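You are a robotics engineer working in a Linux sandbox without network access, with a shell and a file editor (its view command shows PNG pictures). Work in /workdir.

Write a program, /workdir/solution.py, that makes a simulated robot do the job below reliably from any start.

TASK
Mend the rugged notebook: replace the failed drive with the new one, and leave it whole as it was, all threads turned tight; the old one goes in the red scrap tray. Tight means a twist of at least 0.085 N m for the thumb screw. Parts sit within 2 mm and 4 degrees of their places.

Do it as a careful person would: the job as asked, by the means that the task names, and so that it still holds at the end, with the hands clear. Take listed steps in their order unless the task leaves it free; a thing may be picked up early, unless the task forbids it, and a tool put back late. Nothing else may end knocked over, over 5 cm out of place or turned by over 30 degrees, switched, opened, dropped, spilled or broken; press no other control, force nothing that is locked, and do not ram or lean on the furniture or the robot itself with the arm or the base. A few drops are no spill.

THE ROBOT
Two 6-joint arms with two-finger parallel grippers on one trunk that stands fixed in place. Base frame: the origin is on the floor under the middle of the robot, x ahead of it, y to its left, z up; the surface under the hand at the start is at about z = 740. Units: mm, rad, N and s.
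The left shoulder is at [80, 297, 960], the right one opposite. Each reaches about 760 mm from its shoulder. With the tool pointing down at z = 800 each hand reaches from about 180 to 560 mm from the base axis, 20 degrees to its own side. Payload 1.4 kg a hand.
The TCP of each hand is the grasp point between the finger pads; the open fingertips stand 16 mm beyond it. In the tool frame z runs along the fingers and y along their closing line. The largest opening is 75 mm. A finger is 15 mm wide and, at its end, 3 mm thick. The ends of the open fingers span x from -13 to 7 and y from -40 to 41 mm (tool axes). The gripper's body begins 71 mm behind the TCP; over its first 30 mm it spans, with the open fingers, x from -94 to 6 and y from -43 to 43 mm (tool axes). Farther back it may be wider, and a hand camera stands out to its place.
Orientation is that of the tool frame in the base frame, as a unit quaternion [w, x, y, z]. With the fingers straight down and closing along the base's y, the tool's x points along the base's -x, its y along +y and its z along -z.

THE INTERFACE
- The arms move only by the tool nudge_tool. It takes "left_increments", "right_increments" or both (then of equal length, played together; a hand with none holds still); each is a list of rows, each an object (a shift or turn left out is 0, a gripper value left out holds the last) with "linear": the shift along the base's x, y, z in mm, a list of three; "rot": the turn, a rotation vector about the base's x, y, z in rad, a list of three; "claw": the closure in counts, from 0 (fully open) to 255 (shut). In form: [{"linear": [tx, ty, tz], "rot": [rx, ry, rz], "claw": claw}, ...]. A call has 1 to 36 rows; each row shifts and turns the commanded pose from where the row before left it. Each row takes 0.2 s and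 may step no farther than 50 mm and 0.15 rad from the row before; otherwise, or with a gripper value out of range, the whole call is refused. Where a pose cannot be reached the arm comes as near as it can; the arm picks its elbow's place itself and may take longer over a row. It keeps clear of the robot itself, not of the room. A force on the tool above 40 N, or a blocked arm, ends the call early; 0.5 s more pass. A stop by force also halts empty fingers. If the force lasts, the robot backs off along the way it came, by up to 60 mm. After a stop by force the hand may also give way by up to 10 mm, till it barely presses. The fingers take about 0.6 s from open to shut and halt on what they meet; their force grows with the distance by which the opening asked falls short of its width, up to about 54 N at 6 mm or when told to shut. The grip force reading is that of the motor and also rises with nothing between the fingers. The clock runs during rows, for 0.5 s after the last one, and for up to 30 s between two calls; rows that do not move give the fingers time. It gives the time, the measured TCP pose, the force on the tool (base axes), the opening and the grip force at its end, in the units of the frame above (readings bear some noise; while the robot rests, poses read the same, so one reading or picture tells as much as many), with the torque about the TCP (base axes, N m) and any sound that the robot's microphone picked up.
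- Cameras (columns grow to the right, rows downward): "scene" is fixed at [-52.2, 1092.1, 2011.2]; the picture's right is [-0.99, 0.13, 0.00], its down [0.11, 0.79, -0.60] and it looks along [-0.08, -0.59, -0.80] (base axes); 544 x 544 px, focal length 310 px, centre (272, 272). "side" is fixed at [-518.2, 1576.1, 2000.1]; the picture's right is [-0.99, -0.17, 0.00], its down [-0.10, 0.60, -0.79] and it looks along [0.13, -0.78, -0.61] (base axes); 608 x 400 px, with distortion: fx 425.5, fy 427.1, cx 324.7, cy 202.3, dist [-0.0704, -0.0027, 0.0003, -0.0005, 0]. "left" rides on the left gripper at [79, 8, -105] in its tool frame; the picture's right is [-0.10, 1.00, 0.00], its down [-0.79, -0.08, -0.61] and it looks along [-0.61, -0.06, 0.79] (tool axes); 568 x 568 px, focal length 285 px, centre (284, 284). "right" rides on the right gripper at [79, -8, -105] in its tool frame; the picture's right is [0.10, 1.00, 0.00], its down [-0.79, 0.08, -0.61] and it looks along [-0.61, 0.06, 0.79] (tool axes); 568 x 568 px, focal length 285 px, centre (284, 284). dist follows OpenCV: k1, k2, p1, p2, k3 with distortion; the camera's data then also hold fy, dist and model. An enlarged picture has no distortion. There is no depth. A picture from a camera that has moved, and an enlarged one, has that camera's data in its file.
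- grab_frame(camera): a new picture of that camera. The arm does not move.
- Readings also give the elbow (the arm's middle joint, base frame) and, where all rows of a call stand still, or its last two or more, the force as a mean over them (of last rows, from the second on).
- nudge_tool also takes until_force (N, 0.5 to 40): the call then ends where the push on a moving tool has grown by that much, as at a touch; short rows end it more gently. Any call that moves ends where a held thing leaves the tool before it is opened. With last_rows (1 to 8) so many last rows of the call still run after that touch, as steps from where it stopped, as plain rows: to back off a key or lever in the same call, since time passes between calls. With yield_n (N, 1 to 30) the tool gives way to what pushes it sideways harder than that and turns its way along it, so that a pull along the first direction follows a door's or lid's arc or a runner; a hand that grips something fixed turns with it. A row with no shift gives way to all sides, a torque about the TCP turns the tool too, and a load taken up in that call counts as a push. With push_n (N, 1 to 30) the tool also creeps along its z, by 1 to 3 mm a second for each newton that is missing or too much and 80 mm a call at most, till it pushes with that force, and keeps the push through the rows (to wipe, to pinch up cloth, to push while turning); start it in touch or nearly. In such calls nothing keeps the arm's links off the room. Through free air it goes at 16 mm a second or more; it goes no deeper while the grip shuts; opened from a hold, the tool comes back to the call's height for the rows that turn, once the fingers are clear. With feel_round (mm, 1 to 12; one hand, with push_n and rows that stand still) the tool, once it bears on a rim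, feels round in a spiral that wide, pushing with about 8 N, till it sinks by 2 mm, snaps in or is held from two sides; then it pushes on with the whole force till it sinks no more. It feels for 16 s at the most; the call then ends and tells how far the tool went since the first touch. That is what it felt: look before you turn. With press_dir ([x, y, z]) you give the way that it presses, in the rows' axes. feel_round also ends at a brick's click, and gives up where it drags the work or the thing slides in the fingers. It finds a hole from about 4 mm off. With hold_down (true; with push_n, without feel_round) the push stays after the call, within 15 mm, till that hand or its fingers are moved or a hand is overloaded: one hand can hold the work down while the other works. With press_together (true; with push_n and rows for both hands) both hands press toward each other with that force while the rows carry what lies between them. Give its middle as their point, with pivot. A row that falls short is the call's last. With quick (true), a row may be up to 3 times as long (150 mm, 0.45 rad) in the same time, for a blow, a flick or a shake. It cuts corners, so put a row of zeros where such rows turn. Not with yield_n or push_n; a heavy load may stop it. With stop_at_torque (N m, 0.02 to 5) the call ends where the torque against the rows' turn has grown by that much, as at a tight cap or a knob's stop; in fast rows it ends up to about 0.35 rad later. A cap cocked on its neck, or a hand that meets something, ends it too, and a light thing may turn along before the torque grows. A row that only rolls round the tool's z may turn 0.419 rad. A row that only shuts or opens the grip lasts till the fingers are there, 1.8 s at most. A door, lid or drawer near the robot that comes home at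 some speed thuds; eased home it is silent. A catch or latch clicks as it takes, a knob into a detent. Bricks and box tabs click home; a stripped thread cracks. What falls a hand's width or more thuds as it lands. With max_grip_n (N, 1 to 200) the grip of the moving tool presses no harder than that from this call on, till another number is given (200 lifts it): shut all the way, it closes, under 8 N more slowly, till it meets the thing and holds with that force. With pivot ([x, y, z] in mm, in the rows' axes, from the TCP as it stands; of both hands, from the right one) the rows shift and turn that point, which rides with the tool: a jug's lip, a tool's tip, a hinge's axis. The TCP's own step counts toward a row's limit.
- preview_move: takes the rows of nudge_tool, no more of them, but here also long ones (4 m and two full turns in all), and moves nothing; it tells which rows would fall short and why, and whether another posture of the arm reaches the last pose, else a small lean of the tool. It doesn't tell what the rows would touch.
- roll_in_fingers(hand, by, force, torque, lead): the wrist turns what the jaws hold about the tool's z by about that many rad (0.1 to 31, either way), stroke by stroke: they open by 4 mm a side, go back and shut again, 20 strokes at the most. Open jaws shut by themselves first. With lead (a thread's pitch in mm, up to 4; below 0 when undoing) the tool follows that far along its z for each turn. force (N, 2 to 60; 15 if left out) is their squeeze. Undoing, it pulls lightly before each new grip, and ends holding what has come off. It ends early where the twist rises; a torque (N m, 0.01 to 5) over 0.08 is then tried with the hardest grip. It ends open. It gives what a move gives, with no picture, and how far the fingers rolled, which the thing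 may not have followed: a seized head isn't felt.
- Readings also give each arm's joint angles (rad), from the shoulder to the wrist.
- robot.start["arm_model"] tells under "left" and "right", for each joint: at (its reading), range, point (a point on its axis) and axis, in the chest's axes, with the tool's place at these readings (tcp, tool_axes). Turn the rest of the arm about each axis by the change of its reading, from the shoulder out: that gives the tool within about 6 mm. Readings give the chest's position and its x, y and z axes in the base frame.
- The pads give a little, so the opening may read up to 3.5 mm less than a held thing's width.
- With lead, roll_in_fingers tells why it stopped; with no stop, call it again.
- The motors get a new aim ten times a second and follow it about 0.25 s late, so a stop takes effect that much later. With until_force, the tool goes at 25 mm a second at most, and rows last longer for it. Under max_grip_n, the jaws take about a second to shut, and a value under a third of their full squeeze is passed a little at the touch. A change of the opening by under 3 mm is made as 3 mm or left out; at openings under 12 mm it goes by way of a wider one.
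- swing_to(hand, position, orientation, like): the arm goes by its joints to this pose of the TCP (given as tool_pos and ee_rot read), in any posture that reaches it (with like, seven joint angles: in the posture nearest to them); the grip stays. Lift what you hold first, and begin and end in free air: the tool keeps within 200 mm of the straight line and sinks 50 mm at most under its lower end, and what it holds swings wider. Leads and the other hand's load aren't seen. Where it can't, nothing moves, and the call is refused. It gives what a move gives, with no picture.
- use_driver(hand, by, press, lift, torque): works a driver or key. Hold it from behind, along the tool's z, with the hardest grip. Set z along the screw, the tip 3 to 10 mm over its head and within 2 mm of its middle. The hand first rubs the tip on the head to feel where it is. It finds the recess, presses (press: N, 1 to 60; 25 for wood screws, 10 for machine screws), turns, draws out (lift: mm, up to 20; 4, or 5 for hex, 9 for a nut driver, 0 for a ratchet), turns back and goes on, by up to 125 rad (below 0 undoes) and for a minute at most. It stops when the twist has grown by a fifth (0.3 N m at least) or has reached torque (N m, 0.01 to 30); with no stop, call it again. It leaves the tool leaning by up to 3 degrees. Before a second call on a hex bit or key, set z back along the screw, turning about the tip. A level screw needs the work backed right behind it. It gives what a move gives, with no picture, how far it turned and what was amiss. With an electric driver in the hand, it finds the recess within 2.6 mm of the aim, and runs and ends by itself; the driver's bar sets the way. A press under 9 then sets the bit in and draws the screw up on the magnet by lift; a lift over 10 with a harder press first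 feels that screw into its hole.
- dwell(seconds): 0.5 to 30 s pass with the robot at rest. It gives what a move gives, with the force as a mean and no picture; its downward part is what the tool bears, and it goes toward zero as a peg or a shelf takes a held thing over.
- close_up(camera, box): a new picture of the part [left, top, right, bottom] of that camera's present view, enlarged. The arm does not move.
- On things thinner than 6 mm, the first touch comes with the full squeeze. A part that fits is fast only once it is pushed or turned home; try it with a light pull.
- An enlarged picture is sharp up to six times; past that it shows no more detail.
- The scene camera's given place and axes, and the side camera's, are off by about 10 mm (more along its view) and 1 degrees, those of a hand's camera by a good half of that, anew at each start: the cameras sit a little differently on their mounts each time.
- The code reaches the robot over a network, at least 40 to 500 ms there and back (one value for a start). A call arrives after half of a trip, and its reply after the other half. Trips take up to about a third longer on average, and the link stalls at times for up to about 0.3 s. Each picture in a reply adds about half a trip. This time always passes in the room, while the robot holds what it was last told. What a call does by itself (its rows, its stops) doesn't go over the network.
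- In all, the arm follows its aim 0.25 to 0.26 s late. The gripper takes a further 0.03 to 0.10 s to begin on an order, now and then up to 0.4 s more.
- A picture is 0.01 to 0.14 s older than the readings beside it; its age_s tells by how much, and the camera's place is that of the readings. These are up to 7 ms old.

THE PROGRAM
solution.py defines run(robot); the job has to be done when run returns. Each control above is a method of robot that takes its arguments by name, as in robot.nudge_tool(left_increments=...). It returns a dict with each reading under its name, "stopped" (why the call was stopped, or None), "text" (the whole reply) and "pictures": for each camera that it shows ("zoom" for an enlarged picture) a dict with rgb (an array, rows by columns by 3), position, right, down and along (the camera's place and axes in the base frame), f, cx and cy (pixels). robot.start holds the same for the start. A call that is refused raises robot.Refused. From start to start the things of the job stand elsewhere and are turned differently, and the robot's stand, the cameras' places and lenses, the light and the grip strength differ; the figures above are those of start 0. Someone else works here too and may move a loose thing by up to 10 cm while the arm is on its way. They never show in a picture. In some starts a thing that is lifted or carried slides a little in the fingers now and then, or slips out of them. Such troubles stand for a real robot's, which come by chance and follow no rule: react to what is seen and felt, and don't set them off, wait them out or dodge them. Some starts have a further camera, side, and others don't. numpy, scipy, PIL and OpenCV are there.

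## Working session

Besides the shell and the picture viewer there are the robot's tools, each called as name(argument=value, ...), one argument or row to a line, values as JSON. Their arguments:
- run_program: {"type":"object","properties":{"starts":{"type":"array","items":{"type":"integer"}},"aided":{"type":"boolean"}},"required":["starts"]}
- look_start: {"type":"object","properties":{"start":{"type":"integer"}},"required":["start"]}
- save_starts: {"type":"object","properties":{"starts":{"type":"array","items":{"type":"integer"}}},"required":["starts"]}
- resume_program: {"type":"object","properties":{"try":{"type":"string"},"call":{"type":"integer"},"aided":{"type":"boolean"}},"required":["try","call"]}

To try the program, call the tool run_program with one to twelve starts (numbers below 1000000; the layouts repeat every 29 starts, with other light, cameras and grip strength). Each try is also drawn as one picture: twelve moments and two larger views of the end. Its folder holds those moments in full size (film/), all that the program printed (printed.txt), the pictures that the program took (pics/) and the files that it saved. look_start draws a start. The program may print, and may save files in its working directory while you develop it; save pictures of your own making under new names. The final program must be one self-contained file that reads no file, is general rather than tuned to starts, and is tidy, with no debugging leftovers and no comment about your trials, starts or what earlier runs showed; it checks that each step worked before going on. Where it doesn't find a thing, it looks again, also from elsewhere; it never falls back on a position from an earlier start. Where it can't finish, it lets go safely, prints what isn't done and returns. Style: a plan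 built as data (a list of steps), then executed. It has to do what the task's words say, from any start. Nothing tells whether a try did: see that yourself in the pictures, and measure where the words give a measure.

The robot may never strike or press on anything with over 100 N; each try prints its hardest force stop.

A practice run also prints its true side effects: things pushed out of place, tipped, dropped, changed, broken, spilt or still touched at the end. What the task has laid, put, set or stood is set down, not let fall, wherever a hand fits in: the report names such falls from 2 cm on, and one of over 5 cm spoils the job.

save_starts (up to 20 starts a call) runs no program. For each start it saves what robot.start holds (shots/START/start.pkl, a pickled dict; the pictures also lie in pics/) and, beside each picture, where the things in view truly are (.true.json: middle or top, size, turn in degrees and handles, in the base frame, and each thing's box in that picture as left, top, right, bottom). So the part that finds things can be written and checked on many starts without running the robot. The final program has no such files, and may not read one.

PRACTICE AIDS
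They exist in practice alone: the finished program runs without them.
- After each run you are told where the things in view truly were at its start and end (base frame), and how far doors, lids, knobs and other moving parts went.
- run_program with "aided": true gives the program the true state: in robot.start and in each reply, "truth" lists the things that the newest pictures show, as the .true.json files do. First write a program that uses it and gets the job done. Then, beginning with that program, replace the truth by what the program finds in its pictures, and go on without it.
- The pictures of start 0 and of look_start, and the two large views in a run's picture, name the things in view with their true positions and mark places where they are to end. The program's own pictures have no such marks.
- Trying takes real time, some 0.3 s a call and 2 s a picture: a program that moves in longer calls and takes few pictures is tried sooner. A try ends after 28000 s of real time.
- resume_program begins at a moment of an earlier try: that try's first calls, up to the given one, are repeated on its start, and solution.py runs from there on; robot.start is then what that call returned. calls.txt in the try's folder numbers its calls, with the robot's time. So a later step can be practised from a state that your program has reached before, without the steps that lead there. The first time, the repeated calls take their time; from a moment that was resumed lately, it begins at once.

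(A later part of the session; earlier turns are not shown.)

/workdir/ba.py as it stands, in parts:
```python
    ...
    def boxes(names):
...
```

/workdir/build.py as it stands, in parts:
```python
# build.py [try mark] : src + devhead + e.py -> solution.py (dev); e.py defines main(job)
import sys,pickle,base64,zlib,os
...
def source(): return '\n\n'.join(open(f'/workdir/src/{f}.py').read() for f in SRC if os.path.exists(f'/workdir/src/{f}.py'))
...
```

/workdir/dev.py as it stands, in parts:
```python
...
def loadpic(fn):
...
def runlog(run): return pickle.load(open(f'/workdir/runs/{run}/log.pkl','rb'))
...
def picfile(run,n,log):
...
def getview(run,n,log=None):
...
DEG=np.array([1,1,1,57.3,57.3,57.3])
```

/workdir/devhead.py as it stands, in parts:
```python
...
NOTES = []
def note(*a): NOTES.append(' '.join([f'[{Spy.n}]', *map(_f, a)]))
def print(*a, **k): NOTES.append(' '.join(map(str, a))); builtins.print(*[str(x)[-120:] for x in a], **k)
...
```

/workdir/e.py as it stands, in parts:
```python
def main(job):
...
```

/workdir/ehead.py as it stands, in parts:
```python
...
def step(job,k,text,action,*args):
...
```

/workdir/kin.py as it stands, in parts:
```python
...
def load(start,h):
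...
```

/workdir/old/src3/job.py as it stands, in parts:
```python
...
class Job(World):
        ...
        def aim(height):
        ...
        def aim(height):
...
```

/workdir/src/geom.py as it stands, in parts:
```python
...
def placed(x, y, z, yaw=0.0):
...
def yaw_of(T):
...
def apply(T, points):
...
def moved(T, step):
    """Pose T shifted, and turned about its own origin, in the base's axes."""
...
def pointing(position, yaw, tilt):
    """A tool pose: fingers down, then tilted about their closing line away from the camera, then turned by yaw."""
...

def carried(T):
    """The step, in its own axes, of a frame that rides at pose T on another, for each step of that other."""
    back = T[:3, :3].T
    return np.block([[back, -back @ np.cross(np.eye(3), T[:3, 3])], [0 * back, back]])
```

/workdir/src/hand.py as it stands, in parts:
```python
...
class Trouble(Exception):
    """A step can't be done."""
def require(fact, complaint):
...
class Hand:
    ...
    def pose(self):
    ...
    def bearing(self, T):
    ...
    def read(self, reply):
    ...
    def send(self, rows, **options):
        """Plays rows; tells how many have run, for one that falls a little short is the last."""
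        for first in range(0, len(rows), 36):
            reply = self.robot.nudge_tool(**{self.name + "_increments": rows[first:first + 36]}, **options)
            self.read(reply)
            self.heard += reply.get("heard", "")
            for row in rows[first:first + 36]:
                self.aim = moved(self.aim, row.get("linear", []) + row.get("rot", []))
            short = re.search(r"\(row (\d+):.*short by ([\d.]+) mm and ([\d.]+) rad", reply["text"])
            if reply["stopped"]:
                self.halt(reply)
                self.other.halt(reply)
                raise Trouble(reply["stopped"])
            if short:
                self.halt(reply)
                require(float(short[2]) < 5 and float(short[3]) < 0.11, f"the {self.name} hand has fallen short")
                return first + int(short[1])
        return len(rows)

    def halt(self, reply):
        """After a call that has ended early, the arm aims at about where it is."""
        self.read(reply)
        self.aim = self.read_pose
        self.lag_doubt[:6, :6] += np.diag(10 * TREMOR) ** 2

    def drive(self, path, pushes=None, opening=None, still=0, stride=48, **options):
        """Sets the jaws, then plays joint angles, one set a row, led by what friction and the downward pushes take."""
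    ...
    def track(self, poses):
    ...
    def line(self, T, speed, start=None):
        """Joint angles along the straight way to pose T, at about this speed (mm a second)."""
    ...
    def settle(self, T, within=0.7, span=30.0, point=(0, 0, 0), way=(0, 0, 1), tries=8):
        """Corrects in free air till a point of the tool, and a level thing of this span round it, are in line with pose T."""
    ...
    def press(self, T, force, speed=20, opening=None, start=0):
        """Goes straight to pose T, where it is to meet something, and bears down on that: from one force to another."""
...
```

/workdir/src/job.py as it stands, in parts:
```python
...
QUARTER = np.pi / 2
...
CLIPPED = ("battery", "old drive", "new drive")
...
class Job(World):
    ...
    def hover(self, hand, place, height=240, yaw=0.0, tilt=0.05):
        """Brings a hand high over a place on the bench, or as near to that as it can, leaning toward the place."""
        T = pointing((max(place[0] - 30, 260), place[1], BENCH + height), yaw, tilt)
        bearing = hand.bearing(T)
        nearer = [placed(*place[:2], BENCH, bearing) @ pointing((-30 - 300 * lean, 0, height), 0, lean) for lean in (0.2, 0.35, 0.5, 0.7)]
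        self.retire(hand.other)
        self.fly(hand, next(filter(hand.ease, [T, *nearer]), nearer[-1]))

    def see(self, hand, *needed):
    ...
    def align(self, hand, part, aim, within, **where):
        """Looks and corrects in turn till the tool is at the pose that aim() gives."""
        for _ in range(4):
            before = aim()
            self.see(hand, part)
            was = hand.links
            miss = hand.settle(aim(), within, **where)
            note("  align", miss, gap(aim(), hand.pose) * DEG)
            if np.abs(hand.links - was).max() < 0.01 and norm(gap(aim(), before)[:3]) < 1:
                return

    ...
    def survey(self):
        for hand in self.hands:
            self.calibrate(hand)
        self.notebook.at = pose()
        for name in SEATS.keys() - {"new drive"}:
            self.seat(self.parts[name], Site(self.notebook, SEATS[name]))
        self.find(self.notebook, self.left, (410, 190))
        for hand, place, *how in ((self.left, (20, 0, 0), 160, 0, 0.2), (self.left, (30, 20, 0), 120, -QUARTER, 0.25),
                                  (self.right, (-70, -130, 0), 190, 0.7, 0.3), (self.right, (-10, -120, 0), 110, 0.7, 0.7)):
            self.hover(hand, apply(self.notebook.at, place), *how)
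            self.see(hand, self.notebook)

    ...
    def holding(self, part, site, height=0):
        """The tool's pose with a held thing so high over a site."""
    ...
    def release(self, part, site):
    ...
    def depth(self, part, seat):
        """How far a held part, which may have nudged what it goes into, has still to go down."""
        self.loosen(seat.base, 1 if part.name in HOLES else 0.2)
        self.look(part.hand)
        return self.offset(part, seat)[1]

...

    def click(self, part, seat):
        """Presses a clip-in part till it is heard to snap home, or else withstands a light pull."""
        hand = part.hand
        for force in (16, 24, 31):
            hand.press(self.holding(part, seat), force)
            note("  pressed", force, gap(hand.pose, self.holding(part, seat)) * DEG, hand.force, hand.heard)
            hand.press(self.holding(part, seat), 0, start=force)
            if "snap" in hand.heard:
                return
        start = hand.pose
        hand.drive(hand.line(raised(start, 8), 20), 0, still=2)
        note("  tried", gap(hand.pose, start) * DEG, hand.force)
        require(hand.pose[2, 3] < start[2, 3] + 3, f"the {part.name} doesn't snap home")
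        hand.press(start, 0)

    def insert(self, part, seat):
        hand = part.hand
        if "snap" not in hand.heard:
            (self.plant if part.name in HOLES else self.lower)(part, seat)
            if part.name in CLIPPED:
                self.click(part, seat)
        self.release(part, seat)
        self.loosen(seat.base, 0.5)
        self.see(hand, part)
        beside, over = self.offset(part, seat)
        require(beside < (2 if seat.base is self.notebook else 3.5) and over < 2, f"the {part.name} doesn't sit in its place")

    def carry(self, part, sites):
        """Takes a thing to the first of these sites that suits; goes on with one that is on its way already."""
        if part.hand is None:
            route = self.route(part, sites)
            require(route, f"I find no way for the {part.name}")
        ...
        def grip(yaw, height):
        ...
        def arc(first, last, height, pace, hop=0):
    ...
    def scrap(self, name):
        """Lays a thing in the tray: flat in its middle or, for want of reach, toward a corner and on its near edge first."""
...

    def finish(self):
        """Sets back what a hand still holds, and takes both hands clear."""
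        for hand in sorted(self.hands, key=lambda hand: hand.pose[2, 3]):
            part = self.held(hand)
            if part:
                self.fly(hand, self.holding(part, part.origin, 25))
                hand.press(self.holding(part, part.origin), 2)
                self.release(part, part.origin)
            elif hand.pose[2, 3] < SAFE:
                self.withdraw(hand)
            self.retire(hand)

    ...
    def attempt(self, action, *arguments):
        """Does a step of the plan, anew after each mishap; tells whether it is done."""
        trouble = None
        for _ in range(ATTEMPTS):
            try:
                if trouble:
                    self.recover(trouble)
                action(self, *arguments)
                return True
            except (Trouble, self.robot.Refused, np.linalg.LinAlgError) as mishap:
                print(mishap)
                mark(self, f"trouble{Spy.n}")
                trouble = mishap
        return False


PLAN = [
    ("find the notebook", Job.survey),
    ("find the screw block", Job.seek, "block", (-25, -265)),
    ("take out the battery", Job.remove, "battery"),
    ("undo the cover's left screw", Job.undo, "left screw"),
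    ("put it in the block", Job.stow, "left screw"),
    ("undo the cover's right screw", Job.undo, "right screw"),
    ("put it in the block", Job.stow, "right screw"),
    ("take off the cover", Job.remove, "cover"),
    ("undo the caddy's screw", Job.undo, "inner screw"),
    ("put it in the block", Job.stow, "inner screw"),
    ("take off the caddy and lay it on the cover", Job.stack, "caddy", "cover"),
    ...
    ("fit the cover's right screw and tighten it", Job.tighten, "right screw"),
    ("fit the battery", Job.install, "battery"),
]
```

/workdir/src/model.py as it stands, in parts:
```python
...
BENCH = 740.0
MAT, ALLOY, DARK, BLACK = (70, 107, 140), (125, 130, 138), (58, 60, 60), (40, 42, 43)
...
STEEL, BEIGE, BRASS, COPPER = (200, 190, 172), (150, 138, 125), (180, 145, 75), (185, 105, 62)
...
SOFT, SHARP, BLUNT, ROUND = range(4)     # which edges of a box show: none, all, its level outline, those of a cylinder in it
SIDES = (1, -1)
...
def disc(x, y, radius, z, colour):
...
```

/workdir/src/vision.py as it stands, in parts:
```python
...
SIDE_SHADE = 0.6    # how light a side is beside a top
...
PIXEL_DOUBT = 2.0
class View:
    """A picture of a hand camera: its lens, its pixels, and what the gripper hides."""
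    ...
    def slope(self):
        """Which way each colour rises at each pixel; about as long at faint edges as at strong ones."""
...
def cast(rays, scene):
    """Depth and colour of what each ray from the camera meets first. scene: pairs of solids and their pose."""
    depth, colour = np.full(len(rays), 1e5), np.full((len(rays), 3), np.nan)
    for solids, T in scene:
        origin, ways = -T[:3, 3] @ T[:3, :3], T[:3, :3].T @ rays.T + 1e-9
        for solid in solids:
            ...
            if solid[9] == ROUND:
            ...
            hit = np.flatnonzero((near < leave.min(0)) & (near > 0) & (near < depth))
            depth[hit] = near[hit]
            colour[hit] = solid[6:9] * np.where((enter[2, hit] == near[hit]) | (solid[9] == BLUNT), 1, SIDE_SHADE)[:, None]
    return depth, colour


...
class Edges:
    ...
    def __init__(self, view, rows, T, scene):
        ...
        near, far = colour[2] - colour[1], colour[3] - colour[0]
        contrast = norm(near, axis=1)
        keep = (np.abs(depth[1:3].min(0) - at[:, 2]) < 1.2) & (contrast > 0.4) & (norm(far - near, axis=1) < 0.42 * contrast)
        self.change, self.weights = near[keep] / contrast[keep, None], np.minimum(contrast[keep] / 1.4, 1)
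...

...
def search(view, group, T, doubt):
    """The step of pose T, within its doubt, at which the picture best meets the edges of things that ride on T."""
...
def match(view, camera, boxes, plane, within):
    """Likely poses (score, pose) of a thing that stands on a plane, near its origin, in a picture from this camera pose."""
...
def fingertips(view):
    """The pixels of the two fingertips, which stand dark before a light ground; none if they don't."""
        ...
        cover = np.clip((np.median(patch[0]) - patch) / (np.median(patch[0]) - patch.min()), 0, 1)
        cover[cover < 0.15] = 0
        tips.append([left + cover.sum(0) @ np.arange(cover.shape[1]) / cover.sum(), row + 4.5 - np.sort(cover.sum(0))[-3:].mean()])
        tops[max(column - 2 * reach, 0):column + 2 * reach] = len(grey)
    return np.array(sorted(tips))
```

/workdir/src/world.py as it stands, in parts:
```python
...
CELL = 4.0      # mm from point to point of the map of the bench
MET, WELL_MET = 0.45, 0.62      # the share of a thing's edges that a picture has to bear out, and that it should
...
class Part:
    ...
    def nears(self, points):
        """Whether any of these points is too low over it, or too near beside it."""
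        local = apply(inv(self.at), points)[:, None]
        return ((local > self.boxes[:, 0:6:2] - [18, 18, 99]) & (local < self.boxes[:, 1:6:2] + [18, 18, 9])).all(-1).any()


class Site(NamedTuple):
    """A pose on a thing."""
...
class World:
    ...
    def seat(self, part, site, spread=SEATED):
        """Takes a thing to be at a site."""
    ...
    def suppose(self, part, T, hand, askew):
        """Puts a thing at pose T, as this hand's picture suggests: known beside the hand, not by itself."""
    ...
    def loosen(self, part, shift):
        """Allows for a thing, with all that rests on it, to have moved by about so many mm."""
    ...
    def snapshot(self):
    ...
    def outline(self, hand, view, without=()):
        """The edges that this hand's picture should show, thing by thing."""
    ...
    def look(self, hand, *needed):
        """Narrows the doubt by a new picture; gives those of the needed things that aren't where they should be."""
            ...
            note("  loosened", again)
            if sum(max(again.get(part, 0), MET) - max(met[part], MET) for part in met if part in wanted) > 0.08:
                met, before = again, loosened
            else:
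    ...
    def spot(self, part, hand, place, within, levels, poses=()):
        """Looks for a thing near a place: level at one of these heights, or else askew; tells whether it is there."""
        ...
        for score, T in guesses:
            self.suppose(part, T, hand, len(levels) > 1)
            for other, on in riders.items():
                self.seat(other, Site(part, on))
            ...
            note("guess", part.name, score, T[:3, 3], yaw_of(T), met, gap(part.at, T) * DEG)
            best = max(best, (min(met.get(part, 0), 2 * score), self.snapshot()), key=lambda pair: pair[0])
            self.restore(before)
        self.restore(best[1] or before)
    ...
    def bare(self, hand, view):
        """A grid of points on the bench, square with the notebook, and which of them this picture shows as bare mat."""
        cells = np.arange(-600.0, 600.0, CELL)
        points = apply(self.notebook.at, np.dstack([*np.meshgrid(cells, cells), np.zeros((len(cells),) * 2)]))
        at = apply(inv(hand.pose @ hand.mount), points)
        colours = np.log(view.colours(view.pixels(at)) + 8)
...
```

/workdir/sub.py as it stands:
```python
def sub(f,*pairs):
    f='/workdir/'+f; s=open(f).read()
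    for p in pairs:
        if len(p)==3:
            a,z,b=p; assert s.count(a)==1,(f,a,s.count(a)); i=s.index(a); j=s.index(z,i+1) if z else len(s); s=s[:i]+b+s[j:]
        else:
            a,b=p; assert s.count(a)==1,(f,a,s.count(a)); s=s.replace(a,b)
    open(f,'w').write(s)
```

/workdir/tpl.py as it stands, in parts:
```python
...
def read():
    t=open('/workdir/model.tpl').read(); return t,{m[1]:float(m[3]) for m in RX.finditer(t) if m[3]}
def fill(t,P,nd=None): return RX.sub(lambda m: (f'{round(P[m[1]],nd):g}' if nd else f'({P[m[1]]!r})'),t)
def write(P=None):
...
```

resume_program(
  try="047_start53",
  call=187,
)

```text
start 53: the program ran to its end; ended at 539 s after 3 calls; force stops 0; side effects: none; picture: runs/048_start53/film.png
truly, at the start (base frame, mm): service cover middle [511.0, 115.0, 789.0], turned -90.0 degrees; drive middle [364.0, -168.0, 750.0], turned 123.0 degrees; clip-in battery middle [423.0, 115.0, 782.0], turned -90.0 degrees; thumb screw middle [561.0, 203.0, 786.0], turned -90.0 degrees; thumb screw middle [561.0, 27.0, 786.0], turned -90.0 degrees; red scrap tray top [565.0, -175.0, 744.0], turned -96.0 degrees; screw block middle [460.0, -150.0, 748.0], turned -90.0 degrees; white precision screwdriver middle [330.0, 645.0, 747.0], turned -178.0 degrees; blue precision screwdriver middle [372.0, 645.0, 747.0], turned 4.0 degrees; red precision screwdriver middle [422.0, 645.0, 747.0], turned 4.0 degrees; steel thumb nut middle [331.0, -415.0, 757.0], turned 90.0 degrees; cooler clip middle [379.0, -415.0, 762.0], turned -90.0 degrees; yellow precision screwdriver middle [471.0, 645.0, 747.0], turned 2.0 degrees; red scrap tray middle [565.0, -175.0, 752.0], turned -96.0 degrees; steel thumb nut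 middle [331.0, -461.0, 757.0], turned 90.0 degrees; cooler clip middle [379.0, -460.0, 762.0], turned -90.0 degrees
truly, at the end (base frame, mm): service cover middle [510.0, 115.0, 789.0], turned -90.0 degrees; drive middle [364.0, -168.0, 750.0], turned 123.0 degrees; clip-in battery middle [431.0, 338.0, 754.0], turned 0.0 degrees; thumb screw middle [458.0, -189.0, 756.0], turned -173.0 degrees; thumb screw middle [561.0, 27.0, 790.0], turned 3.0 degrees; red scrap tray top [565.0, -175.0, 744.0], turned -96.0 degrees; rugged notebook middle [485.0, 115.0, 771.0], turned -90.0 degrees; notebook leaflet middle [737.0, 107.0, 873.0], turned -90.0 degrees; screw block middle [459.0, -150.0, 748.0], turned -90.0 degrees; red scrap tray middle [565.0, -175.0, 752.0], turned -96.0 degrees; steel thumb nut middle [331.0, -415.0, 757.0], turned 90.0 degrees; cooler clip middle [379.0, -415.0, 762.0], turned -90.0 degrees; steel thumb nut middle [331.0, -461.0, 757.0], turned 90.0 degrees; cooler clip middle [379.0, -460.0, 762.0], turned -90.0 degrees; steel thumb nut middle [331.0, -507.0, 757.0], turned 90.0 degrees; parts block middle [355.0, -485.0, 746.0], turned -90.0 degrees
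start 531.8 [0. 0. 0.] [0. 0. 0.] 12.6 [-4.4, 4.9, 1.4] [0.01, -0.03, -0.06] []
open 533.2 [0.7 0.4 1.1] [0. 0. 0.] 25.6 [0.1, -0.7, 0.8] [0.01, 0.02, 0.0] ["row 1 (row 1: the arm can't take that pose from this posture; short by 0.0 mm and 0.052 rad)"]
up 536.7 [-11.    5.5  30.1] [ 0.9  1.  -0.1] 25.6 [0.0, -0.1, -1.0] [0.0, -0.08, -0.04] []
down 538.6 [-10.1   3.8  18.8] [ 0.5  0.6 -0. ] 25.6 [4.0, -3.5, -0.1] [0.04, 0.04, -0.02] []
```

```bash
cd /workdir && cat > sr3.py <<'EOF'
exec(open("/workdir/dev.py").read())
np.set_printoptions(precision=1)
def P(r):
    w,x,y,z=r['left_ee_rot']; return pose(r['left_tool_pos'],Rotation.from_quat([x,y,z,w]).as_rotvec())
RX=r"\(row (\d+):.*short by ([\d.]+) mm and ([\d.]+) rad"
for d in sorted(sum((glob.glob(f'/workdir/runs/{a}_*') for a in sys.argv[1:]),[])):
    run=os.path.basename(d); L=runlog(run); log=[l for l in L['log'] if l[1]=='nudge_tool']
    ev=[l[0] for l in log if re.search(RX,l[3]['text']) or l[3]['stopped']]
    for n1 in ev:
        l1=[l for l in log if l[0]==n1][0]; m=re.search(RX,l1[3]['text'])
        if not m or 'left_increments' not in l1[2]: continue
        n0=max(n for n in L['views'] if n<=n1); later=[n for n in sorted(L['views']) if n>n1 and L['views'][n][0]=='left'][:5]
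        if len(later)<5 or any(n0<e<=later[-1] and e!=n1 for e in ev): continue
        B=load(None,L['views'][n0][1]).left.aim; E=load(None,L['views'][later[-1]][1]).left.aim
        S=lambda row: np.r_[row.get('linear',[0,0,0]),row.get('rot',[0,0,0])]
        for n,k,kw,r in log:
            if n0<n<=n1:
                for row in kw.get('left_increments',[])[:int(m[1]) if n==n1 else 99]: B=moved(B,S(row))
        for n,k,kw,r in log[::-1]:
            if n1<n<=later[-1]:
                for row in kw.get('left_increments',[])[::-1]: E=moved(E,-S(row))
        print(run,n1,m.groups(),'cmd-meas',gap(B,P(l1[3]))*DEG,'true-cmd',gap(E,B)*DEG)
EOF
python sr3.py 043 044 046 047
```

```text
044_start30 725 ('1', '6.0', '0.0') cmd-meas [ 0.1 -3.6 -1.4 -1.  -0.8 -0. ] true-cmd [-1.9  6.9 -6.9  2.2  1.4 -0. ]
044_start32 893 ('3', '7.0', '0.14') cmd-meas [ 6.8  9.5 12.4 -1.  -0.1 25.1] true-cmd [ -9.5 -11.1 -19.2   1.4   0.7 -25.8]
046_start71 551 ('5', '4.0', '0.0') cmd-meas [ -3.    3.6 -14.4   0.9   0.6   0.4] true-cmd [ 1.7 -1.1 10.2 -0.4 -0.1 -0.5]
047_start104 230 ('1', '0.0', '0.052') cmd-meas [-12.6   0.6 -23.2   0.2   3.2  -0. ] true-cmd [ 2.1 -2.2  3.3 -0.3 -2.9  0.2]
047_start104 859 ('1', '0.0', '0.07') cmd-meas [-15.2   2.4 -24.8   0.5   3.7  -1. ] true-cmd [ 3.9 -0.1  6.5 -0.5 -3.8  1.1]
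047_start43 685 ('1', '0.0', '0.052') cmd-meas [ -7.4   0.  -13.    0.1   2.5  -2. ] true-cmd [-0.7 -2.   1.5 -0.2 -2.5  1.7]
047_start53 936 ('1', '0.0', '0.052') cmd-meas [ -6.1  11.2 -21.4   2.5   2.3   0.3] true-cmd [ 0.5  0.8  2.7 -2.5 -2.4 -0.2]
```

```bash
cd /workdir && cat > /tmp/p.py <<'EOF'
import sys; sys.path.insert(0,'/workdir')
from sub import sub
sub('src/hand.py',('''            for row in rows[first:first + 36]:
''','''        return len(rows)''','''            short = re.search(r"\\(row (\\d+):.*short by ([\\d.]+) mm and ([\\d.]+) rad", reply["text"])
            count, distance, angle = map(float, short.groups()) if short else (36, 0, 0)
            for row in rows[first:first + int(count)]:
                self.aim = moved(self.aim, row.get("linear", []) + row.get("rot", []))
            if reply["stopped"]:
                self.halt(reply)
                self.other.halt(reply)
                raise Trouble(reply["stopped"])
            if short:
                self.halt(reply, gap(self.aim, self.read_pose)[:3] * (distance == 0))
                require(distance < 5 and angle < 0.11, f"the {self.name} hand has fallen short")
                return first + int(count)
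'''),
('''    def halt(self, reply):
        """After a call that has ended early, the arm aims at about where it is."""
        self.read(reply)
        self.aim = self.read_pose
''','''    def halt(self, reply, lead=()):
        """After a call that has ended early, the arm aims at about where it is, but for a lead that it has kept."""
        self.read(reply)
        self.aim = moved(self.read_pose, lead)
'''))
sub('src/world.py',('''            if sum(max(again.get(part, 0), MET) - max(met[part], MET) for part in met if part in wanted) > 0.08:
''','''            if sum(max(again.get(part, 0), MET) - max(met[part], MET) for part in met if {part, part.base} & wanted) > 0.08:
'''),
('''            self.suppose(part, T, hand, len(levels) > 1)
''','''            turned_round = part.at is not None and T[:3, 0] @ part.at[:3, 0] < 0
            self.suppose(part, T, hand, len(levels) > 1)
'''),
('''            best = max(best, (min(met.get(part, 0), 2 * score), self.snapshot()), key=lambda pair: pair[0])
''','''            merit = min(met.get(part, 0), 2 * score) - 0.2 * turned_round
            best = (merit, self.snapshot()) if merit > best[0] else best
'''))
sub('src/job.py',('''        self.loosen(seat.base, 1 if part.name in HOLES else 0.2)
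        self.look(part.hand)
''','''        nudge = 1 if part.name in HOLES else 0.2
        self.loosen(seat.base, nudge)
        self.look(part.hand)
        self.loosen(seat.base, nudge)
'''),
('''    def click(self, part, seat):
''','''        self.loosen(seat.base, 0.5)''','''    def insert(self, part, seat):
        """Sets a held part into its seat; one that clips in is pressed, harder and harder, till it is heard to snap."""
        hand = part.hand

        def unlatched(_=None):
            return part.name in CLIPPED and "snap" not in hand.heard

        if "snap" not in hand.heard:
            (self.plant if part.name in HOLES else self.lower)(part, seat)
        for force in takewhile(unlatched, (16, 24, 31)):
            hand.press(self.holding(part, seat), force)
            note("  pressed", force, gap(hand.pose, self.holding(part, seat)) * DEG, hand.force, hand.heard)
            hand.press(self.holding(part, seat), 0, start=force)
        self.release(part, seat)
        require(not unlatched(), f"the {part.name} hasn't snapped home")
'''))
EOF
python /tmp/p.py; grep -n "wanted" src/world.py
```

```text
207:        view, held, wanted = self.view(hand), self.held(hand), {*needed, *(part.base for part in needed)}
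210:            wanted |= {held, held.goal.base}
214:        doubtful = [part for part in met if part in wanted and met[part] < WELL_MET]
224:            if sum(max(again.get(part, 0), MET) - max(met[part], MET) for part in met if {part, part.base} & wanted) > 0.08:
```

```bash
cd /workdir && cat > src/doc.txt <<'EOF'
"""Replaces the failed drive of the rugged notebook.

PLAN, at the end, lists the steps. The arms' readings are some millimetres and degrees off, so every step is guided
by the hand cameras: models of the things are fitted to each picture, and one filter keeps track both of where the
things lie and of how far the readings are off. A step that fails its checks is tried anew after a fresh look.
"""
EOF
cat > src/main.txt <<'EOF'
def run(robot):
    job, steps = Job(robot), list(PLAN)
    while steps and job.attempt(*steps[0][1:]):
        steps.pop(0)
    if not job.attempt(Job.finish):
        steps.append(("let go and take the hands clear",))
    print("Not done: " + "; ".join(step[0] for step in steps) if steps else "The notebook is mended.")
EOF
cat > final.py <<'EOF'
# final.py : src without the development lines -> solution.py
import re,build,ast
s=open('src/doc.txt').read()+build.source()+'\n\n'+open('src/main.txt').read()
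s=''.join(l for l in s.splitlines(True) if not re.match(r'\s*(note\(|mark\(|SHORT\.append)',l))
s=s.replace('miss = hand.settle(aim()','hand.settle(aim()')
assert not re.search(r'\b(Spy|DEG|truths?|note|mark|SHORT)\b',s)
ast.parse(s); open('solution.py','w').write(s); print(len(s.splitlines()),'lines',len(s),'bytes; longest',max(map(len,s.splitlines())))
EOF
python - <<'EOF'
from sub import sub
sub('src/job.py',("except (Trouble, self.robot.Refused, np.linalg.LinAlgError) as mishap:","except (Trouble, self.robot.Refused, ValueError, IndexError) as mishap:"),
('''("put it in the block", Job.stow, "left screw")''','''("put the left screw in the block", Job.stow, "left screw")'''),
('''("put it in the block", Job.stow, "right screw")''','''("put the right screw in the block", Job.stow, "right screw")'''),
('''("put it in the block", Job.stow, "inner screw")''','''("put the caddy's screw in the block", Job.stow, "inner screw")'''))
EOF
python final.py; awk 'length>125{print FILENAME":"FNR": "length}' solution.py; python -m pyflakes solution.py 2>&1 | head
```

```text
1541 lines 81414 bytes; longest 138
solution.py:149: 132
solution.py:189: 135
solution.py:390: 126
solution.py:391: 128
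solution.py:540: 128
solution.py:635: 132
solution.py:639: 127
solution.py:649: 128
solution.py:688: 131
solution.py:887: 129
solution.py:1038: 133
solution.py:1051: 138
solution.py:1123: 130
solution.py:1267: 129
solution.py:1325: 126
python3.13: No module named pyflakes
```

```bash
cd /workdir && for d in runs/04[0-7]_*; do [ -f $d/notes.txt ] && awk -v d=$(basename $d) '/route |stroke /{r=$2" "$3" "$4} /STOP.*held thing/{print d, $1, r, "row", $6, "| prev:", substr(p,1,50)} {p=$0}' $d/notes.txt; done; cat runs/04[0-7]_*/notes.txt | grep -o "route [a-z]* *[a-z]*" | sed 's/ left$//; s/ right$//' | sort | uniq -c; python plants.py 047 2>&1 | tail -30
```

```text
040_start20 [148] stroke 0.65 -1.39 row 3 | prev: [144]   screw [  0.49   0.48   0.73   0.29  -0.78 
040_start20 [927] stroke 0.45 1.11 row 13 | prev: [926]      back [ 0.03 -0.33  0.37]
040_start20 [939] stroke 0.35 1.21 row 20 | prev: [936]   screw [  0.2   -0.05  -0.24  -0.55  -0.01 
040_start20 [1075] stroke 0.72 0.51 row 17 | prev: [1074]      back [-1.19  0.75  0.31]
040_start20 [1094] stroke 0.65 0.41 row 18 | prev: [1093]      back [-0.08  0.26 -0.75]
040_start20 [1115] stroke 0.65 0.41 row 17 | prev: [1114]      back [-1.07  0.46 -0.1 ]
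040_start20 [1129] stroke 0.65 0.41 row 18 | prev: [1128]      back [-0.2  -0.61 -0.58]
041_start13 [386] route old drive row 11 | prev: [385]   holding [-1.96 -1.85 -6.22 -0.82  0.61 -0.
041_start4 [43] route battery left row 12 | prev: [42]   holding [-2.04 -2.94 -7.96 -1.25  0.7  -0.0
041_start4 [77] route battery left row 12 | prev: [73]   pulled [-4.88  0.57 53.8   0.31  1.48 -0.01
044_start30 [691] stroke 0.25 1.40 row 15 | prev: [690] blocked [ -10.93   53.35 -107.54  274.7   30
044_start36 [52] route battery left row 7 | prev: [48]   pulled [-5.13  1.98 57.95  0.59  1.22 -0.06
044_start46 [47] route battery left row 13 | prev: [46]   holding [-1.41 -3.36 -8.16 -0.87  0.25 -0.2
044_start46 [361] stroke 0.65 -1.40 row 1 | prev: [359]    short [1.93 0.2  3.26] [-7.77  1.43 -0.2 
046_start71 [986] stroke 0.25 1.09 row 18 | prev: [985]      back [0.11 1.06 0.29]
046_start75 [131] stroke 0.55 -1.19 row 5 | prev: [130]      back [-0.31 -0.69 -2.09]
047_start43 [784] stroke 0.25 1.04 row 13 | prev: [783]      back [-0.85 -0.26 -0.6 ]
047_start47 [424] route new drive row 8 | prev: [423]   without new drive:1.00
047_start53 [502] route new drive row 7 | prev: [501] look old drive:0.92 new drive:1.00 tray:0.83
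047_start53 [916] stroke 0.65 0.49 row 18 | prev: [914]    short [17.55 -2.91 -0.17] [ 6.46 -3.44  1
047_start70 [49] route battery left row 12 | prev: [48]   holding [-0.92 -1.17 -6.09 -0.56  0.48 -0.0
     69 route battery
     56 route caddy
     60 route cover
     59 route inner screw
     65 route left screw
     46 route new drive
     48 route old drive
     65 route right screw
47_start104 i ih-0.0 h-0.6 (2.2,0.7)(0.9,0.0) | l ih+0.4 h-0.5 (1.8,0.4)(3.6,0.2)(3.3,0.0)(2.4,0.2)(-1.0,-0.4) | r ih+0.3 h-1.1 (-1.2,0.3)
047_start31 i ih-0.4 h-0.5 (0.4,0.1) | l ih-0.9 h-0.3 (0.2,0.1) | r ih-0.8 h-0.6 (-0.1,0.1)
047_start33 i ih+1.1 h-0.1 (2.4,0.1)(-0.2,0.1) | l ih+1.9 h-0.4 (-0.7,0.5) | r ih+1.0 h-1.0 (1.7,0.4)(0.5,-0.1)
047_start43 i ih+0.5 h-0.3 (0.3,0.1) | l ih-0.4 h-0.6 (-0.6,-0.3) | r ih-0.5 h-0.9 (-0.7,0.2)
047_start45 i ih+1.7 h-0.4 (0.1,0.1) | l ih+1.5 h-0.4 (-0.2,0.7) | r ih+0.0 h-0.6 (-0.8,-0.2)
047_start47 i ih+2.4 h-0.5 (0.3,0.0) | l ih+0.8 h-0.2 (-0.1,-0.2) | r ih-1.0 h-0.0 (-1.0,0.0)
047_start49 i ih+0.2 h-0.6 (-2.3,-0.8) | l ih-0.3 h-0.9 (-0.1,0.1) | r ih+1.2 h-0.7 (0.7,0.6)
047_start53 i ih-0.2 h-0.6 (0.9,0.4) | l ih+0.1 h-0.8 (-0.2,0.8) | r ih-1.2 h-1.6 (-0.3,0.7)
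047_start57 i ih-1.2 h-0.6 (0.4,0.2) | l ih-2.4 h-0.9 (-1.4,-0.7) | r ih+1.5 h-1.2 (-0.1,-0.1)
047_start70 i ih-1.4 h-0.6 (-0.2,-0.0) | l ih-0.3 h-0.8 (0.3,0.1) | r ih-1.1 h-0.1 (-0.7,-0.3)
```

```bash
cd /workdir && awk 'length>120{print FILENAME":"FNR": "length": "$0}' solution.py | cut -c12-
```

```text
:87: 125: SOFT, SHARP, BLUNT, ROUND = range(4)     # which edges of a box show: none, all, its level outline, those of a cylinder in it
:149: 132:         *(disc(50, s * 88, radius, z, colour) for s in SIDES for radius, z, colour in ((9, 3.6, BEIGE), (3.2, 3.6 + 0.01, BLACK)))],
:189: 135: ERROR_SPREAD = np.r_[np.full(6, 0.02), 3, 3, 3, 0.03, 0.03, 0.05, 5, 5, 5, 0.03, 0.03, 0.02, np.tile(np.repeat([0.75, 0.0018], 3), 32)]
:221: 121:         self.lag_doubt = np.diag(np.r_[8 * TREMOR, 0.3 * FRICTION, 0] ** 2)     # of the aim, the friction and the weight
:348: 121:         """Learns from a move through free air where the arm's aim is, and how friction and weight make it trail that."""
:390: 126:         """Corrects in free air till a point of the tool, and a level thing of this span round it, are in line with pose T."""
:391: 128:         weights = block_diag(np.eye(3) - 0.75 * np.outer(way, way) / np.dot(way, way), 0.15 * span + 10, 0.15 * span + 10, span)
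:519: 123:             colour[hit] = solid[6:9] * np.where((enter[2, hit] == near[hit]) | (solid[9] == BLUNT), 1, SIDE_SHADE)[:, None]
:540: 128:         rows += [np.c_[line, np.full(len(line), number)] for line in lines if np.ptp(span[2]) > 0.6 or line[0, 2] == span[2, 1]]
:570: 125:         keep = (np.abs(depth[1:3].min(0) - at[:, 2]) < 1.2) & (contrast > 0.4) & (norm(far - near, axis=1) < 0.42 * contrast)
:590: 121:         rise = ((profile[:, 3:] - profile[:, :-3]) / (profile.mean(1, keepdims=True) + 12) * self.change[:, None]).sum(2)
:630: 124:     """Likely poses (score, pose) of a thing that stands on a plane, near its origin, in a picture from this camera pose."""
:635: 132:     points = apply(inv(camera) @ plane, np.dstack([*np.meshgrid(cells, cells), np.full((len(cells),) * 2, np.median(boxes[:, 5]))]))
:639: 127:     sketch, inside = np.full((2 * radius + 1, 2 * radius + 1, 3), MAT, np.float32), np.zeros((2 * radius + 1,) * 2, np.float32)
:649: 128:         mask, shape = (cv2.warpAffine(image, turn, inside.shape, borderMode=cv2.BORDER_REPLICATE) for image in (inside, sketch))
:688: 131:         tips.append([left + cover.sum(0) @ np.arange(cover.shape[1]) / cover.sum(), row + 4.5 - np.sort(cover.sum(0))[-3:].mean()])
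:709: 122:         self.corners = np.array(list(product(*((self.body[:, k].min(), self.body[:, k + 1].max()) for k in (0, 2)), [0])))
:731: 123:         return ((local > self.boxes[:, 0:6:2] - [18, 18, 99]) & (local < self.boxes[:, 1:6:2] + [18, 18, 9])).all(-1).any()
:887: 129:                     weighted = slope.T / (1 + ((miss - slope @ (follows @ step)) / max(width, 0.5)) ** 2) ** 2 / PIXEL_DOUBT ** 2
:914: 124:             if sum(max(again.get(part, 0), MET) - max(met[part], MET) for part in met if {part, part.base} & wanted) > 0.08:
:1038: 133:         stops = [stop for stop, before in zip([*ends, T], [hand.pose, *ends]) if norm(gap(stop, before) * [1, 1, 1, 99, 99, 99]) > 2]
:1051: 138:         nearer = [placed(*place[:2], BENCH, bearing) @ pointing((-30 - 300 * lean, 0, height), 0, lean) for lean in (0.2, 0.35, 0.5, 0.7)]
:1108: 124:                                   (self.right, (-70, -130, 0), 190, 0.7, 0.3), (self.right, (-10, -120, 0), 110, 0.7, 0.7)):
:1123: 130:             free = cv2.erode(bare, cv2.fillConvexPoly(np.zeros((81, 81), np.uint8), cv2.convexHull(np.int32(outline.round())), 1))
:1136: 125:         """The grips that suit a thing at a site, the best first. The notebook is for the left hand, upright at its clips."""
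:1267: 129:         return [Site(seat.base, moved(seat.at, a * np.cross(aside, (0, 0, 1)) + b * aside + (0, 0, height))) for a, b in FEELERS]
:1290: 121:         self.align(hand, site.base, lambda: moved(self.holding(screw, site), 5 * way), 0.5, span=7, point=point, way=way)
:1325: 126:         require(beside < (2 if seat.base is self.notebook else 3.5) and over < 2, f"the {part.name} doesn't sit in its place")
:1375: 125:             return hand.track(grip(first + (last - first) * s, height + hop * abs(np.sin(np.pi * s)) ** 0.5) for s in shares)
:1390: 123:             hand.drive(arc(begin, last, height, 0.28 if quick else 0.14), 2.5, 0, still=1, max_grip_n=squeeze, quick=quick)
:1442: 125:         """Lays a thing in the tray: flat in its middle or, for want of reach, toward a corner and on its near edge first."""
```

```bash
cd /workdir && cat > /tmp/p.py <<'EOF'
import sys; sys.path.insert(0,'/workdir')
from sub import sub
sub('model.tpl',
("SOFT, SHARP, BLUNT, ROUND = range(4)     # which edges of a box show: none, all, its level outline, those of a cylinder in it","SOFT, SHARP, BLUNT, ROUND = range(4)     # which edges of a box show: none, all, the level ones, those of a cylinder"),
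('''        *(disc(50, s * $sy, radius, z, colour) for s in SIDES for radius, z, colour in (($wr=9, $ch, BEIGE), (3.2, $ch + 0.01, BLACK)))],
''','''        *(disc(50, s * $sy, $wr=9, $ch, BEIGE) for s in SIDES), *(disc(50, s * $sy, 3.2, 3.61, BLACK) for s in SIDES)],
'''))
sub('src/hand.py',
("0.03, 0.03, 0.02, np.tile(","0.03, 0.03, 0.02,\n                     np.tile("),
("** 2)     # of the aim, the friction and the weight","** 2)     # of aim, friction and weight"),
("Learns from a move through free air where the arm's aim is, and how friction and weight make it trail that.","Learns from a move through free air where the arm aims, and how friction and weight make it trail that."),
('''Corrects in free air till a point of the tool, and a level thing of this span round it, are in line with pose T."""
        weights = block_diag(np.eye(3) - 0.75 * np.outer(way, way) / np.dot(way, way), 0.15 * span + 10, 0.15 * span + 10, span)
''','''Corrects in free air till a point of the tool, and a thing of this span round it, are in line with pose T."""
        across = np.eye(3) - 0.75 * np.outer(way, way) / np.dot(way, way)
        weights = block_diag(across, 0.15 * span + 10, 0.15 * span + 10, span)
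'''))
sub('src/vision.py',
('''            depth[hit] = near[hit]
            colour[hit] = solid[6:9] * np.where((enter[2, hit] == near[hit]) | (solid[9] == BLUNT), 1, SIDE_SHADE)[:, None]
''','''            lit = (enter[2, hit] == near[hit]) | (solid[9] == BLUNT)
            depth[hit], colour[hit] = near[hit], solid[6:9] * np.where(lit, 1, SIDE_SHADE)[:, None]
'''),
('''        rows += [np.c_[line, np.full(len(line), number)] for line in lines if np.ptp(span[2]) > 0.6 or line[0, 2] == span[2, 1]]
''','''        thick = np.ptp(span[2]) > 0.6
        rows += [np.c_[line, np.full(len(line), number)] for line in lines if thick or line[0, 2] == span[2, 1]]
'''),
('''        contrast = norm(near, axis=1)
        keep = (np.abs(depth[1:3].min(0) - at[:, 2]) < 1.2) & (contrast > 0.4)''','''        contrast, exposed = norm(near, axis=1), np.abs(depth[1:3].min(0) - at[:, 2]) < 1.2
        keep = exposed & (contrast > 0.4)'''),
('''        rise = ((profile[:, 3:] - profile[:, :-3]) / (profile.mean(1, keepdims=True) + 12) * self.change[:, None]).sum(2)
''','''        profile /= profile.mean(1, keepdims=True) + 12
        rise = ((profile[:, 3:] - profile[:, :-3]) * self.change[:, None]).sum(2)
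'''),
("Likely poses (score, pose) of a thing that stands on a plane, near its origin, in a picture from this camera pose.","Likely poses (score, pose) of a thing that stands on a plane, near its origin, seen from this camera pose."),
('''    points = apply(inv(camera) @ plane, np.dstack([*np.meshgrid(cells, cells), np.full((len(cells),) * 2, np.median(boxes[:, 5]))]))
''','''    points = apply(inv(camera) @ plane, grid(cells, np.median(boxes[:, 5])))
'''),
('''    sketch, inside = np.full((2 * radius + 1, 2 * radius + 1, 3), MAT, np.float32), np.zeros((2 * radius + 1,) * 2, np.float32)
''','''    inside = np.zeros((2 * radius + 1,) * 2, np.float32)
    sketch = np.full((*inside.shape, 3), MAT, np.float32)
'''),
('''borderMode=cv2.BORDER_REPLICATE) for image''','''borderMode=cv2.BORDER_REPLICATE)
                       for image'''),
('''        cover[cover < 0.15] = 0
        tips.append([left + cover.sum(0) @ np.arange(cover.shape[1]) / cover.sum(), row + 4.5 - np.sort(cover.sum(0))[-3:].mean()])
''','''        cover = np.where(cover < 0.15, 0, cover).sum(0)
        tips.append([left + cover @ np.arange(len(cover)) / cover.sum(), row + 4.5 - np.sort(cover)[-3:].mean()])
'''))
sub('src/geom.py',('''def carried(T):''','''def grid(cells, height=0):
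    """A level square of points that have these values for x and for y."""
    return np.dstack([*np.meshgrid(cells, cells), np.full((len(cells),) * 2, height)])


def carried(T):'''))
sub('src/world.py',
('''        self.corners = np.array(list(product(*((self.body[:, k].min(), self.body[:, k + 1].max()) for k in (0, 2)), [0])))
''','''        spans = [(self.body[:, k].min(), self.body[:, k + 1].max()) for k in (0, 2)]
        self.corners = np.array(list(product(*spans, [0])))
'''),
('''        local = apply(inv(self.at), points)[:, None]
        return ((local > self.boxes[:, 0:6:2] - [18, 18, 99]) & (local < self.boxes[:, 1:6:2] + [18, 18, 9])).all(-1).any()
''','''        local, low, high = apply(inv(self.at), points)[:, None], self.boxes[:, 0:6:2], self.boxes[:, 1:6:2]
        return ((local > low - [18, 18, 99]) & (local < high + [18, 18, 9])).all(-1).any()
'''),
('''                    weighted = slope.T / (1 + ((miss - slope @ (follows @ step)) / max(width, 0.5)) ** 2) ** 2 / PIXEL_DOUBT ** 2
''','''                    rest = (miss - slope @ (follows @ step)) / max(width, 0.5)
                    weighted = slope.T / (1 + rest ** 2) ** 2 / PIXEL_DOUBT ** 2
'''),
('''            if sum(max(again.get(part, 0), MET) - max(met[part], MET) for part in met if {part, part.base} & wanted) > 0.08:
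''','''            telling = [part for part in met if {part, part.base} & wanted]
            if sum(max(again.get(part, 0), MET) - max(met[part], MET) for part in telling) > 0.08:
'''),
('''        cells = np.arange(-600.0, 600.0, CELL)
        points = apply(self.notebook.at, np.dstack([*np.meshgrid(cells, cells), np.zeros((len(cells),) * 2)]))
''','''        points = apply(self.notebook.at, grid(np.arange(-600.0, 600.0, CELL)))
'''))
sub('src/job.py',
('''zip([*ends, T], [hand.pose, *ends]) if norm''','''zip([*ends, T], [hand.pose, *ends])
                 if norm'''),
('''        bearing = hand.bearing(T)
        nearer = [placed(*place[:2], BENCH, bearing) @ pointing(''','''        facing = placed(*place[:2], BENCH, hand.bearing(T))
        nearer = [facing @ pointing('''),
('''        for hand, place, *how in ((self.left, (20, 0, 0), 160, 0, 0.2), (self.left, (30, 20, 0), 120, -QUARTER, 0.25),
                                  (self.right, (-70, -130, 0), 190, 0.7, 0.3), (self.right, (-10, -120, 0), 110, 0.7, 0.7)):
            self.hover(hand, apply(self.notebook.at, place), *how)
''','''        for hand, x, y, *how in ((self.left, 20, 0, 160, 0, 0.2), (self.left, 30, 20, 120, -QUARTER, 0.25),
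                                 (self.right, -70, -130, 190, 0.7, 0.3), (self.right, -10, -120, 110, 0.7, 0.7)):
            self.hover(hand, apply(self.notebook.at, (x, y, 0)), *how)
'''),
('''            free = cv2.erode(bare, cv2.fillConvexPoly(np.zeros((81, 81), np.uint8), cv2.convexHull(np.int32(outline.round())), 1))
''','''            footprint = cv2.fillConvexPoly(np.zeros((81, 81), np.uint8), cv2.convexHull(np.int32(outline.round())), 1)
            free = cv2.erode(bare, footprint)
'''),
("The grips that suit a thing at a site, the best first. The notebook is for the left hand, upright at its clips.","The grips that suit a thing at a site, best first. On the notebook the left hand works, upright at clips."),
('''        return [Site(seat.base, moved(seat.at, a * np.cross(aside, (0, 0, 1)) + b''','''        ahead = np.cross(aside, (0, 0, 1))
        return [Site(seat.base, moved(seat.at, a * ahead + b'''),
("5 * way), 0.5, span=7, point=point, way=way)","5 * way), 0.5,\n                   span=7, point=point, way=way)"),
('''        require(beside < (2 if seat.base is self.notebook else 3.5) and over < 2, f"the {part.name} doesn't sit in its place")''','''        require(beside < (2 if seat.base is self.notebook else 3.5) and over < 2, f"the {part.name} doesn't sit right")'''),
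('''            return hand.track(grip(first + (last - first) * s, height + hop * abs(np.sin(np.pi * s)) ** 0.5) for s in shares)
''','''            heights = height + hop * np.abs(np.sin(np.pi * shares)) ** 0.5
            return hand.track(map(grip, first + (last - first) * shares, heights))
'''),
('''            hand.drive(arc(begin, last, height, 0.28 if quick else 0.14), 2.5, 0, still=1, max_grip_n=squeeze, quick=quick)
''','''            hand.drive(arc(begin, last, height, 0.28 if quick else 0.14), pushes=2.5, opening=0, still=1,
                       max_grip_n=squeeze, quick=quick)
'''),
("Lays a thing in the tray: flat in its middle or, for want of reach, toward a corner and on its near edge first.","Lays a thing in the tray: flat in its middle or, for want of reach, toward a corner, its near edge first."),
('''    def finish(self):''','''    def confirm(self, name):
        """Looks whether a scrapped thing is still where it was laid."""
        self.hover(self.right, self.parts[name].pose[:3, 3])
        self.see(self.right, self.parts[name])
        self.scrap(name)

    def finish(self):'''),
('''    ("fit the battery", Job.install, "battery"),
''','''    ("fit the battery", Job.install, "battery"),
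    ("see that the failed drive is still in the tray", Job.confirm, "old drive"),
'''))
EOF
python /tmp/p.py && python tpl.py && python final.py && awk 'length>120{print FNR": "length": "$0}' solution.py; cat > t1.py <<'EOF'
exec(open("/workdir/dev.py").read())
np.set_printoptions(precision=2)
for run,n in (('047_start54',367),('047_start39',361)):
    L=runlog(run); job,hand,v=getview(run,n,L); job.view=lambda h:v; p=job.parts['block']; y=yaw_of(p.at)
    print(job.spot(p,hand,p.at[:3,3],150,(BENCH,)),y,yaw_of(p.at)); print(job.bare(hand,v)[1].sum())
for run,n in (('047_start54',363),('047_start39',357)):
    L=runlog(run); job,hand,v=getview(run,n,L); job.view=lambda h:v; p=job.parts['block']; job.loosen(p,1); NOTES.clear()
    print(job.look(hand,p),NOTES)
L=runlog('047_start54'); n=[l[0] for l in L['log'] if l[1]=='close_up'][0]; print(fingertips(View(loadpic(picfile('047_start54',n,L)))))
EOF
python t1.py
```

```text
1567 lines 82100 bytes; longest 120
True -0.031547266231296604 -0.030563227146642637
6358
True -3.127601870818329 -3.1324099998697
6863
[] ['[363] look notebook:0.95 block:0.98 left screw:0.89 right screw:0.92']
[] ['[357] look block:0.54 left screw:0.90 right screw:1.00', '[357]   loosened block:0.54 left screw:0.85 right screw:1.00']
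[[223.27 270.45]
 [332.9  262.34]]
```

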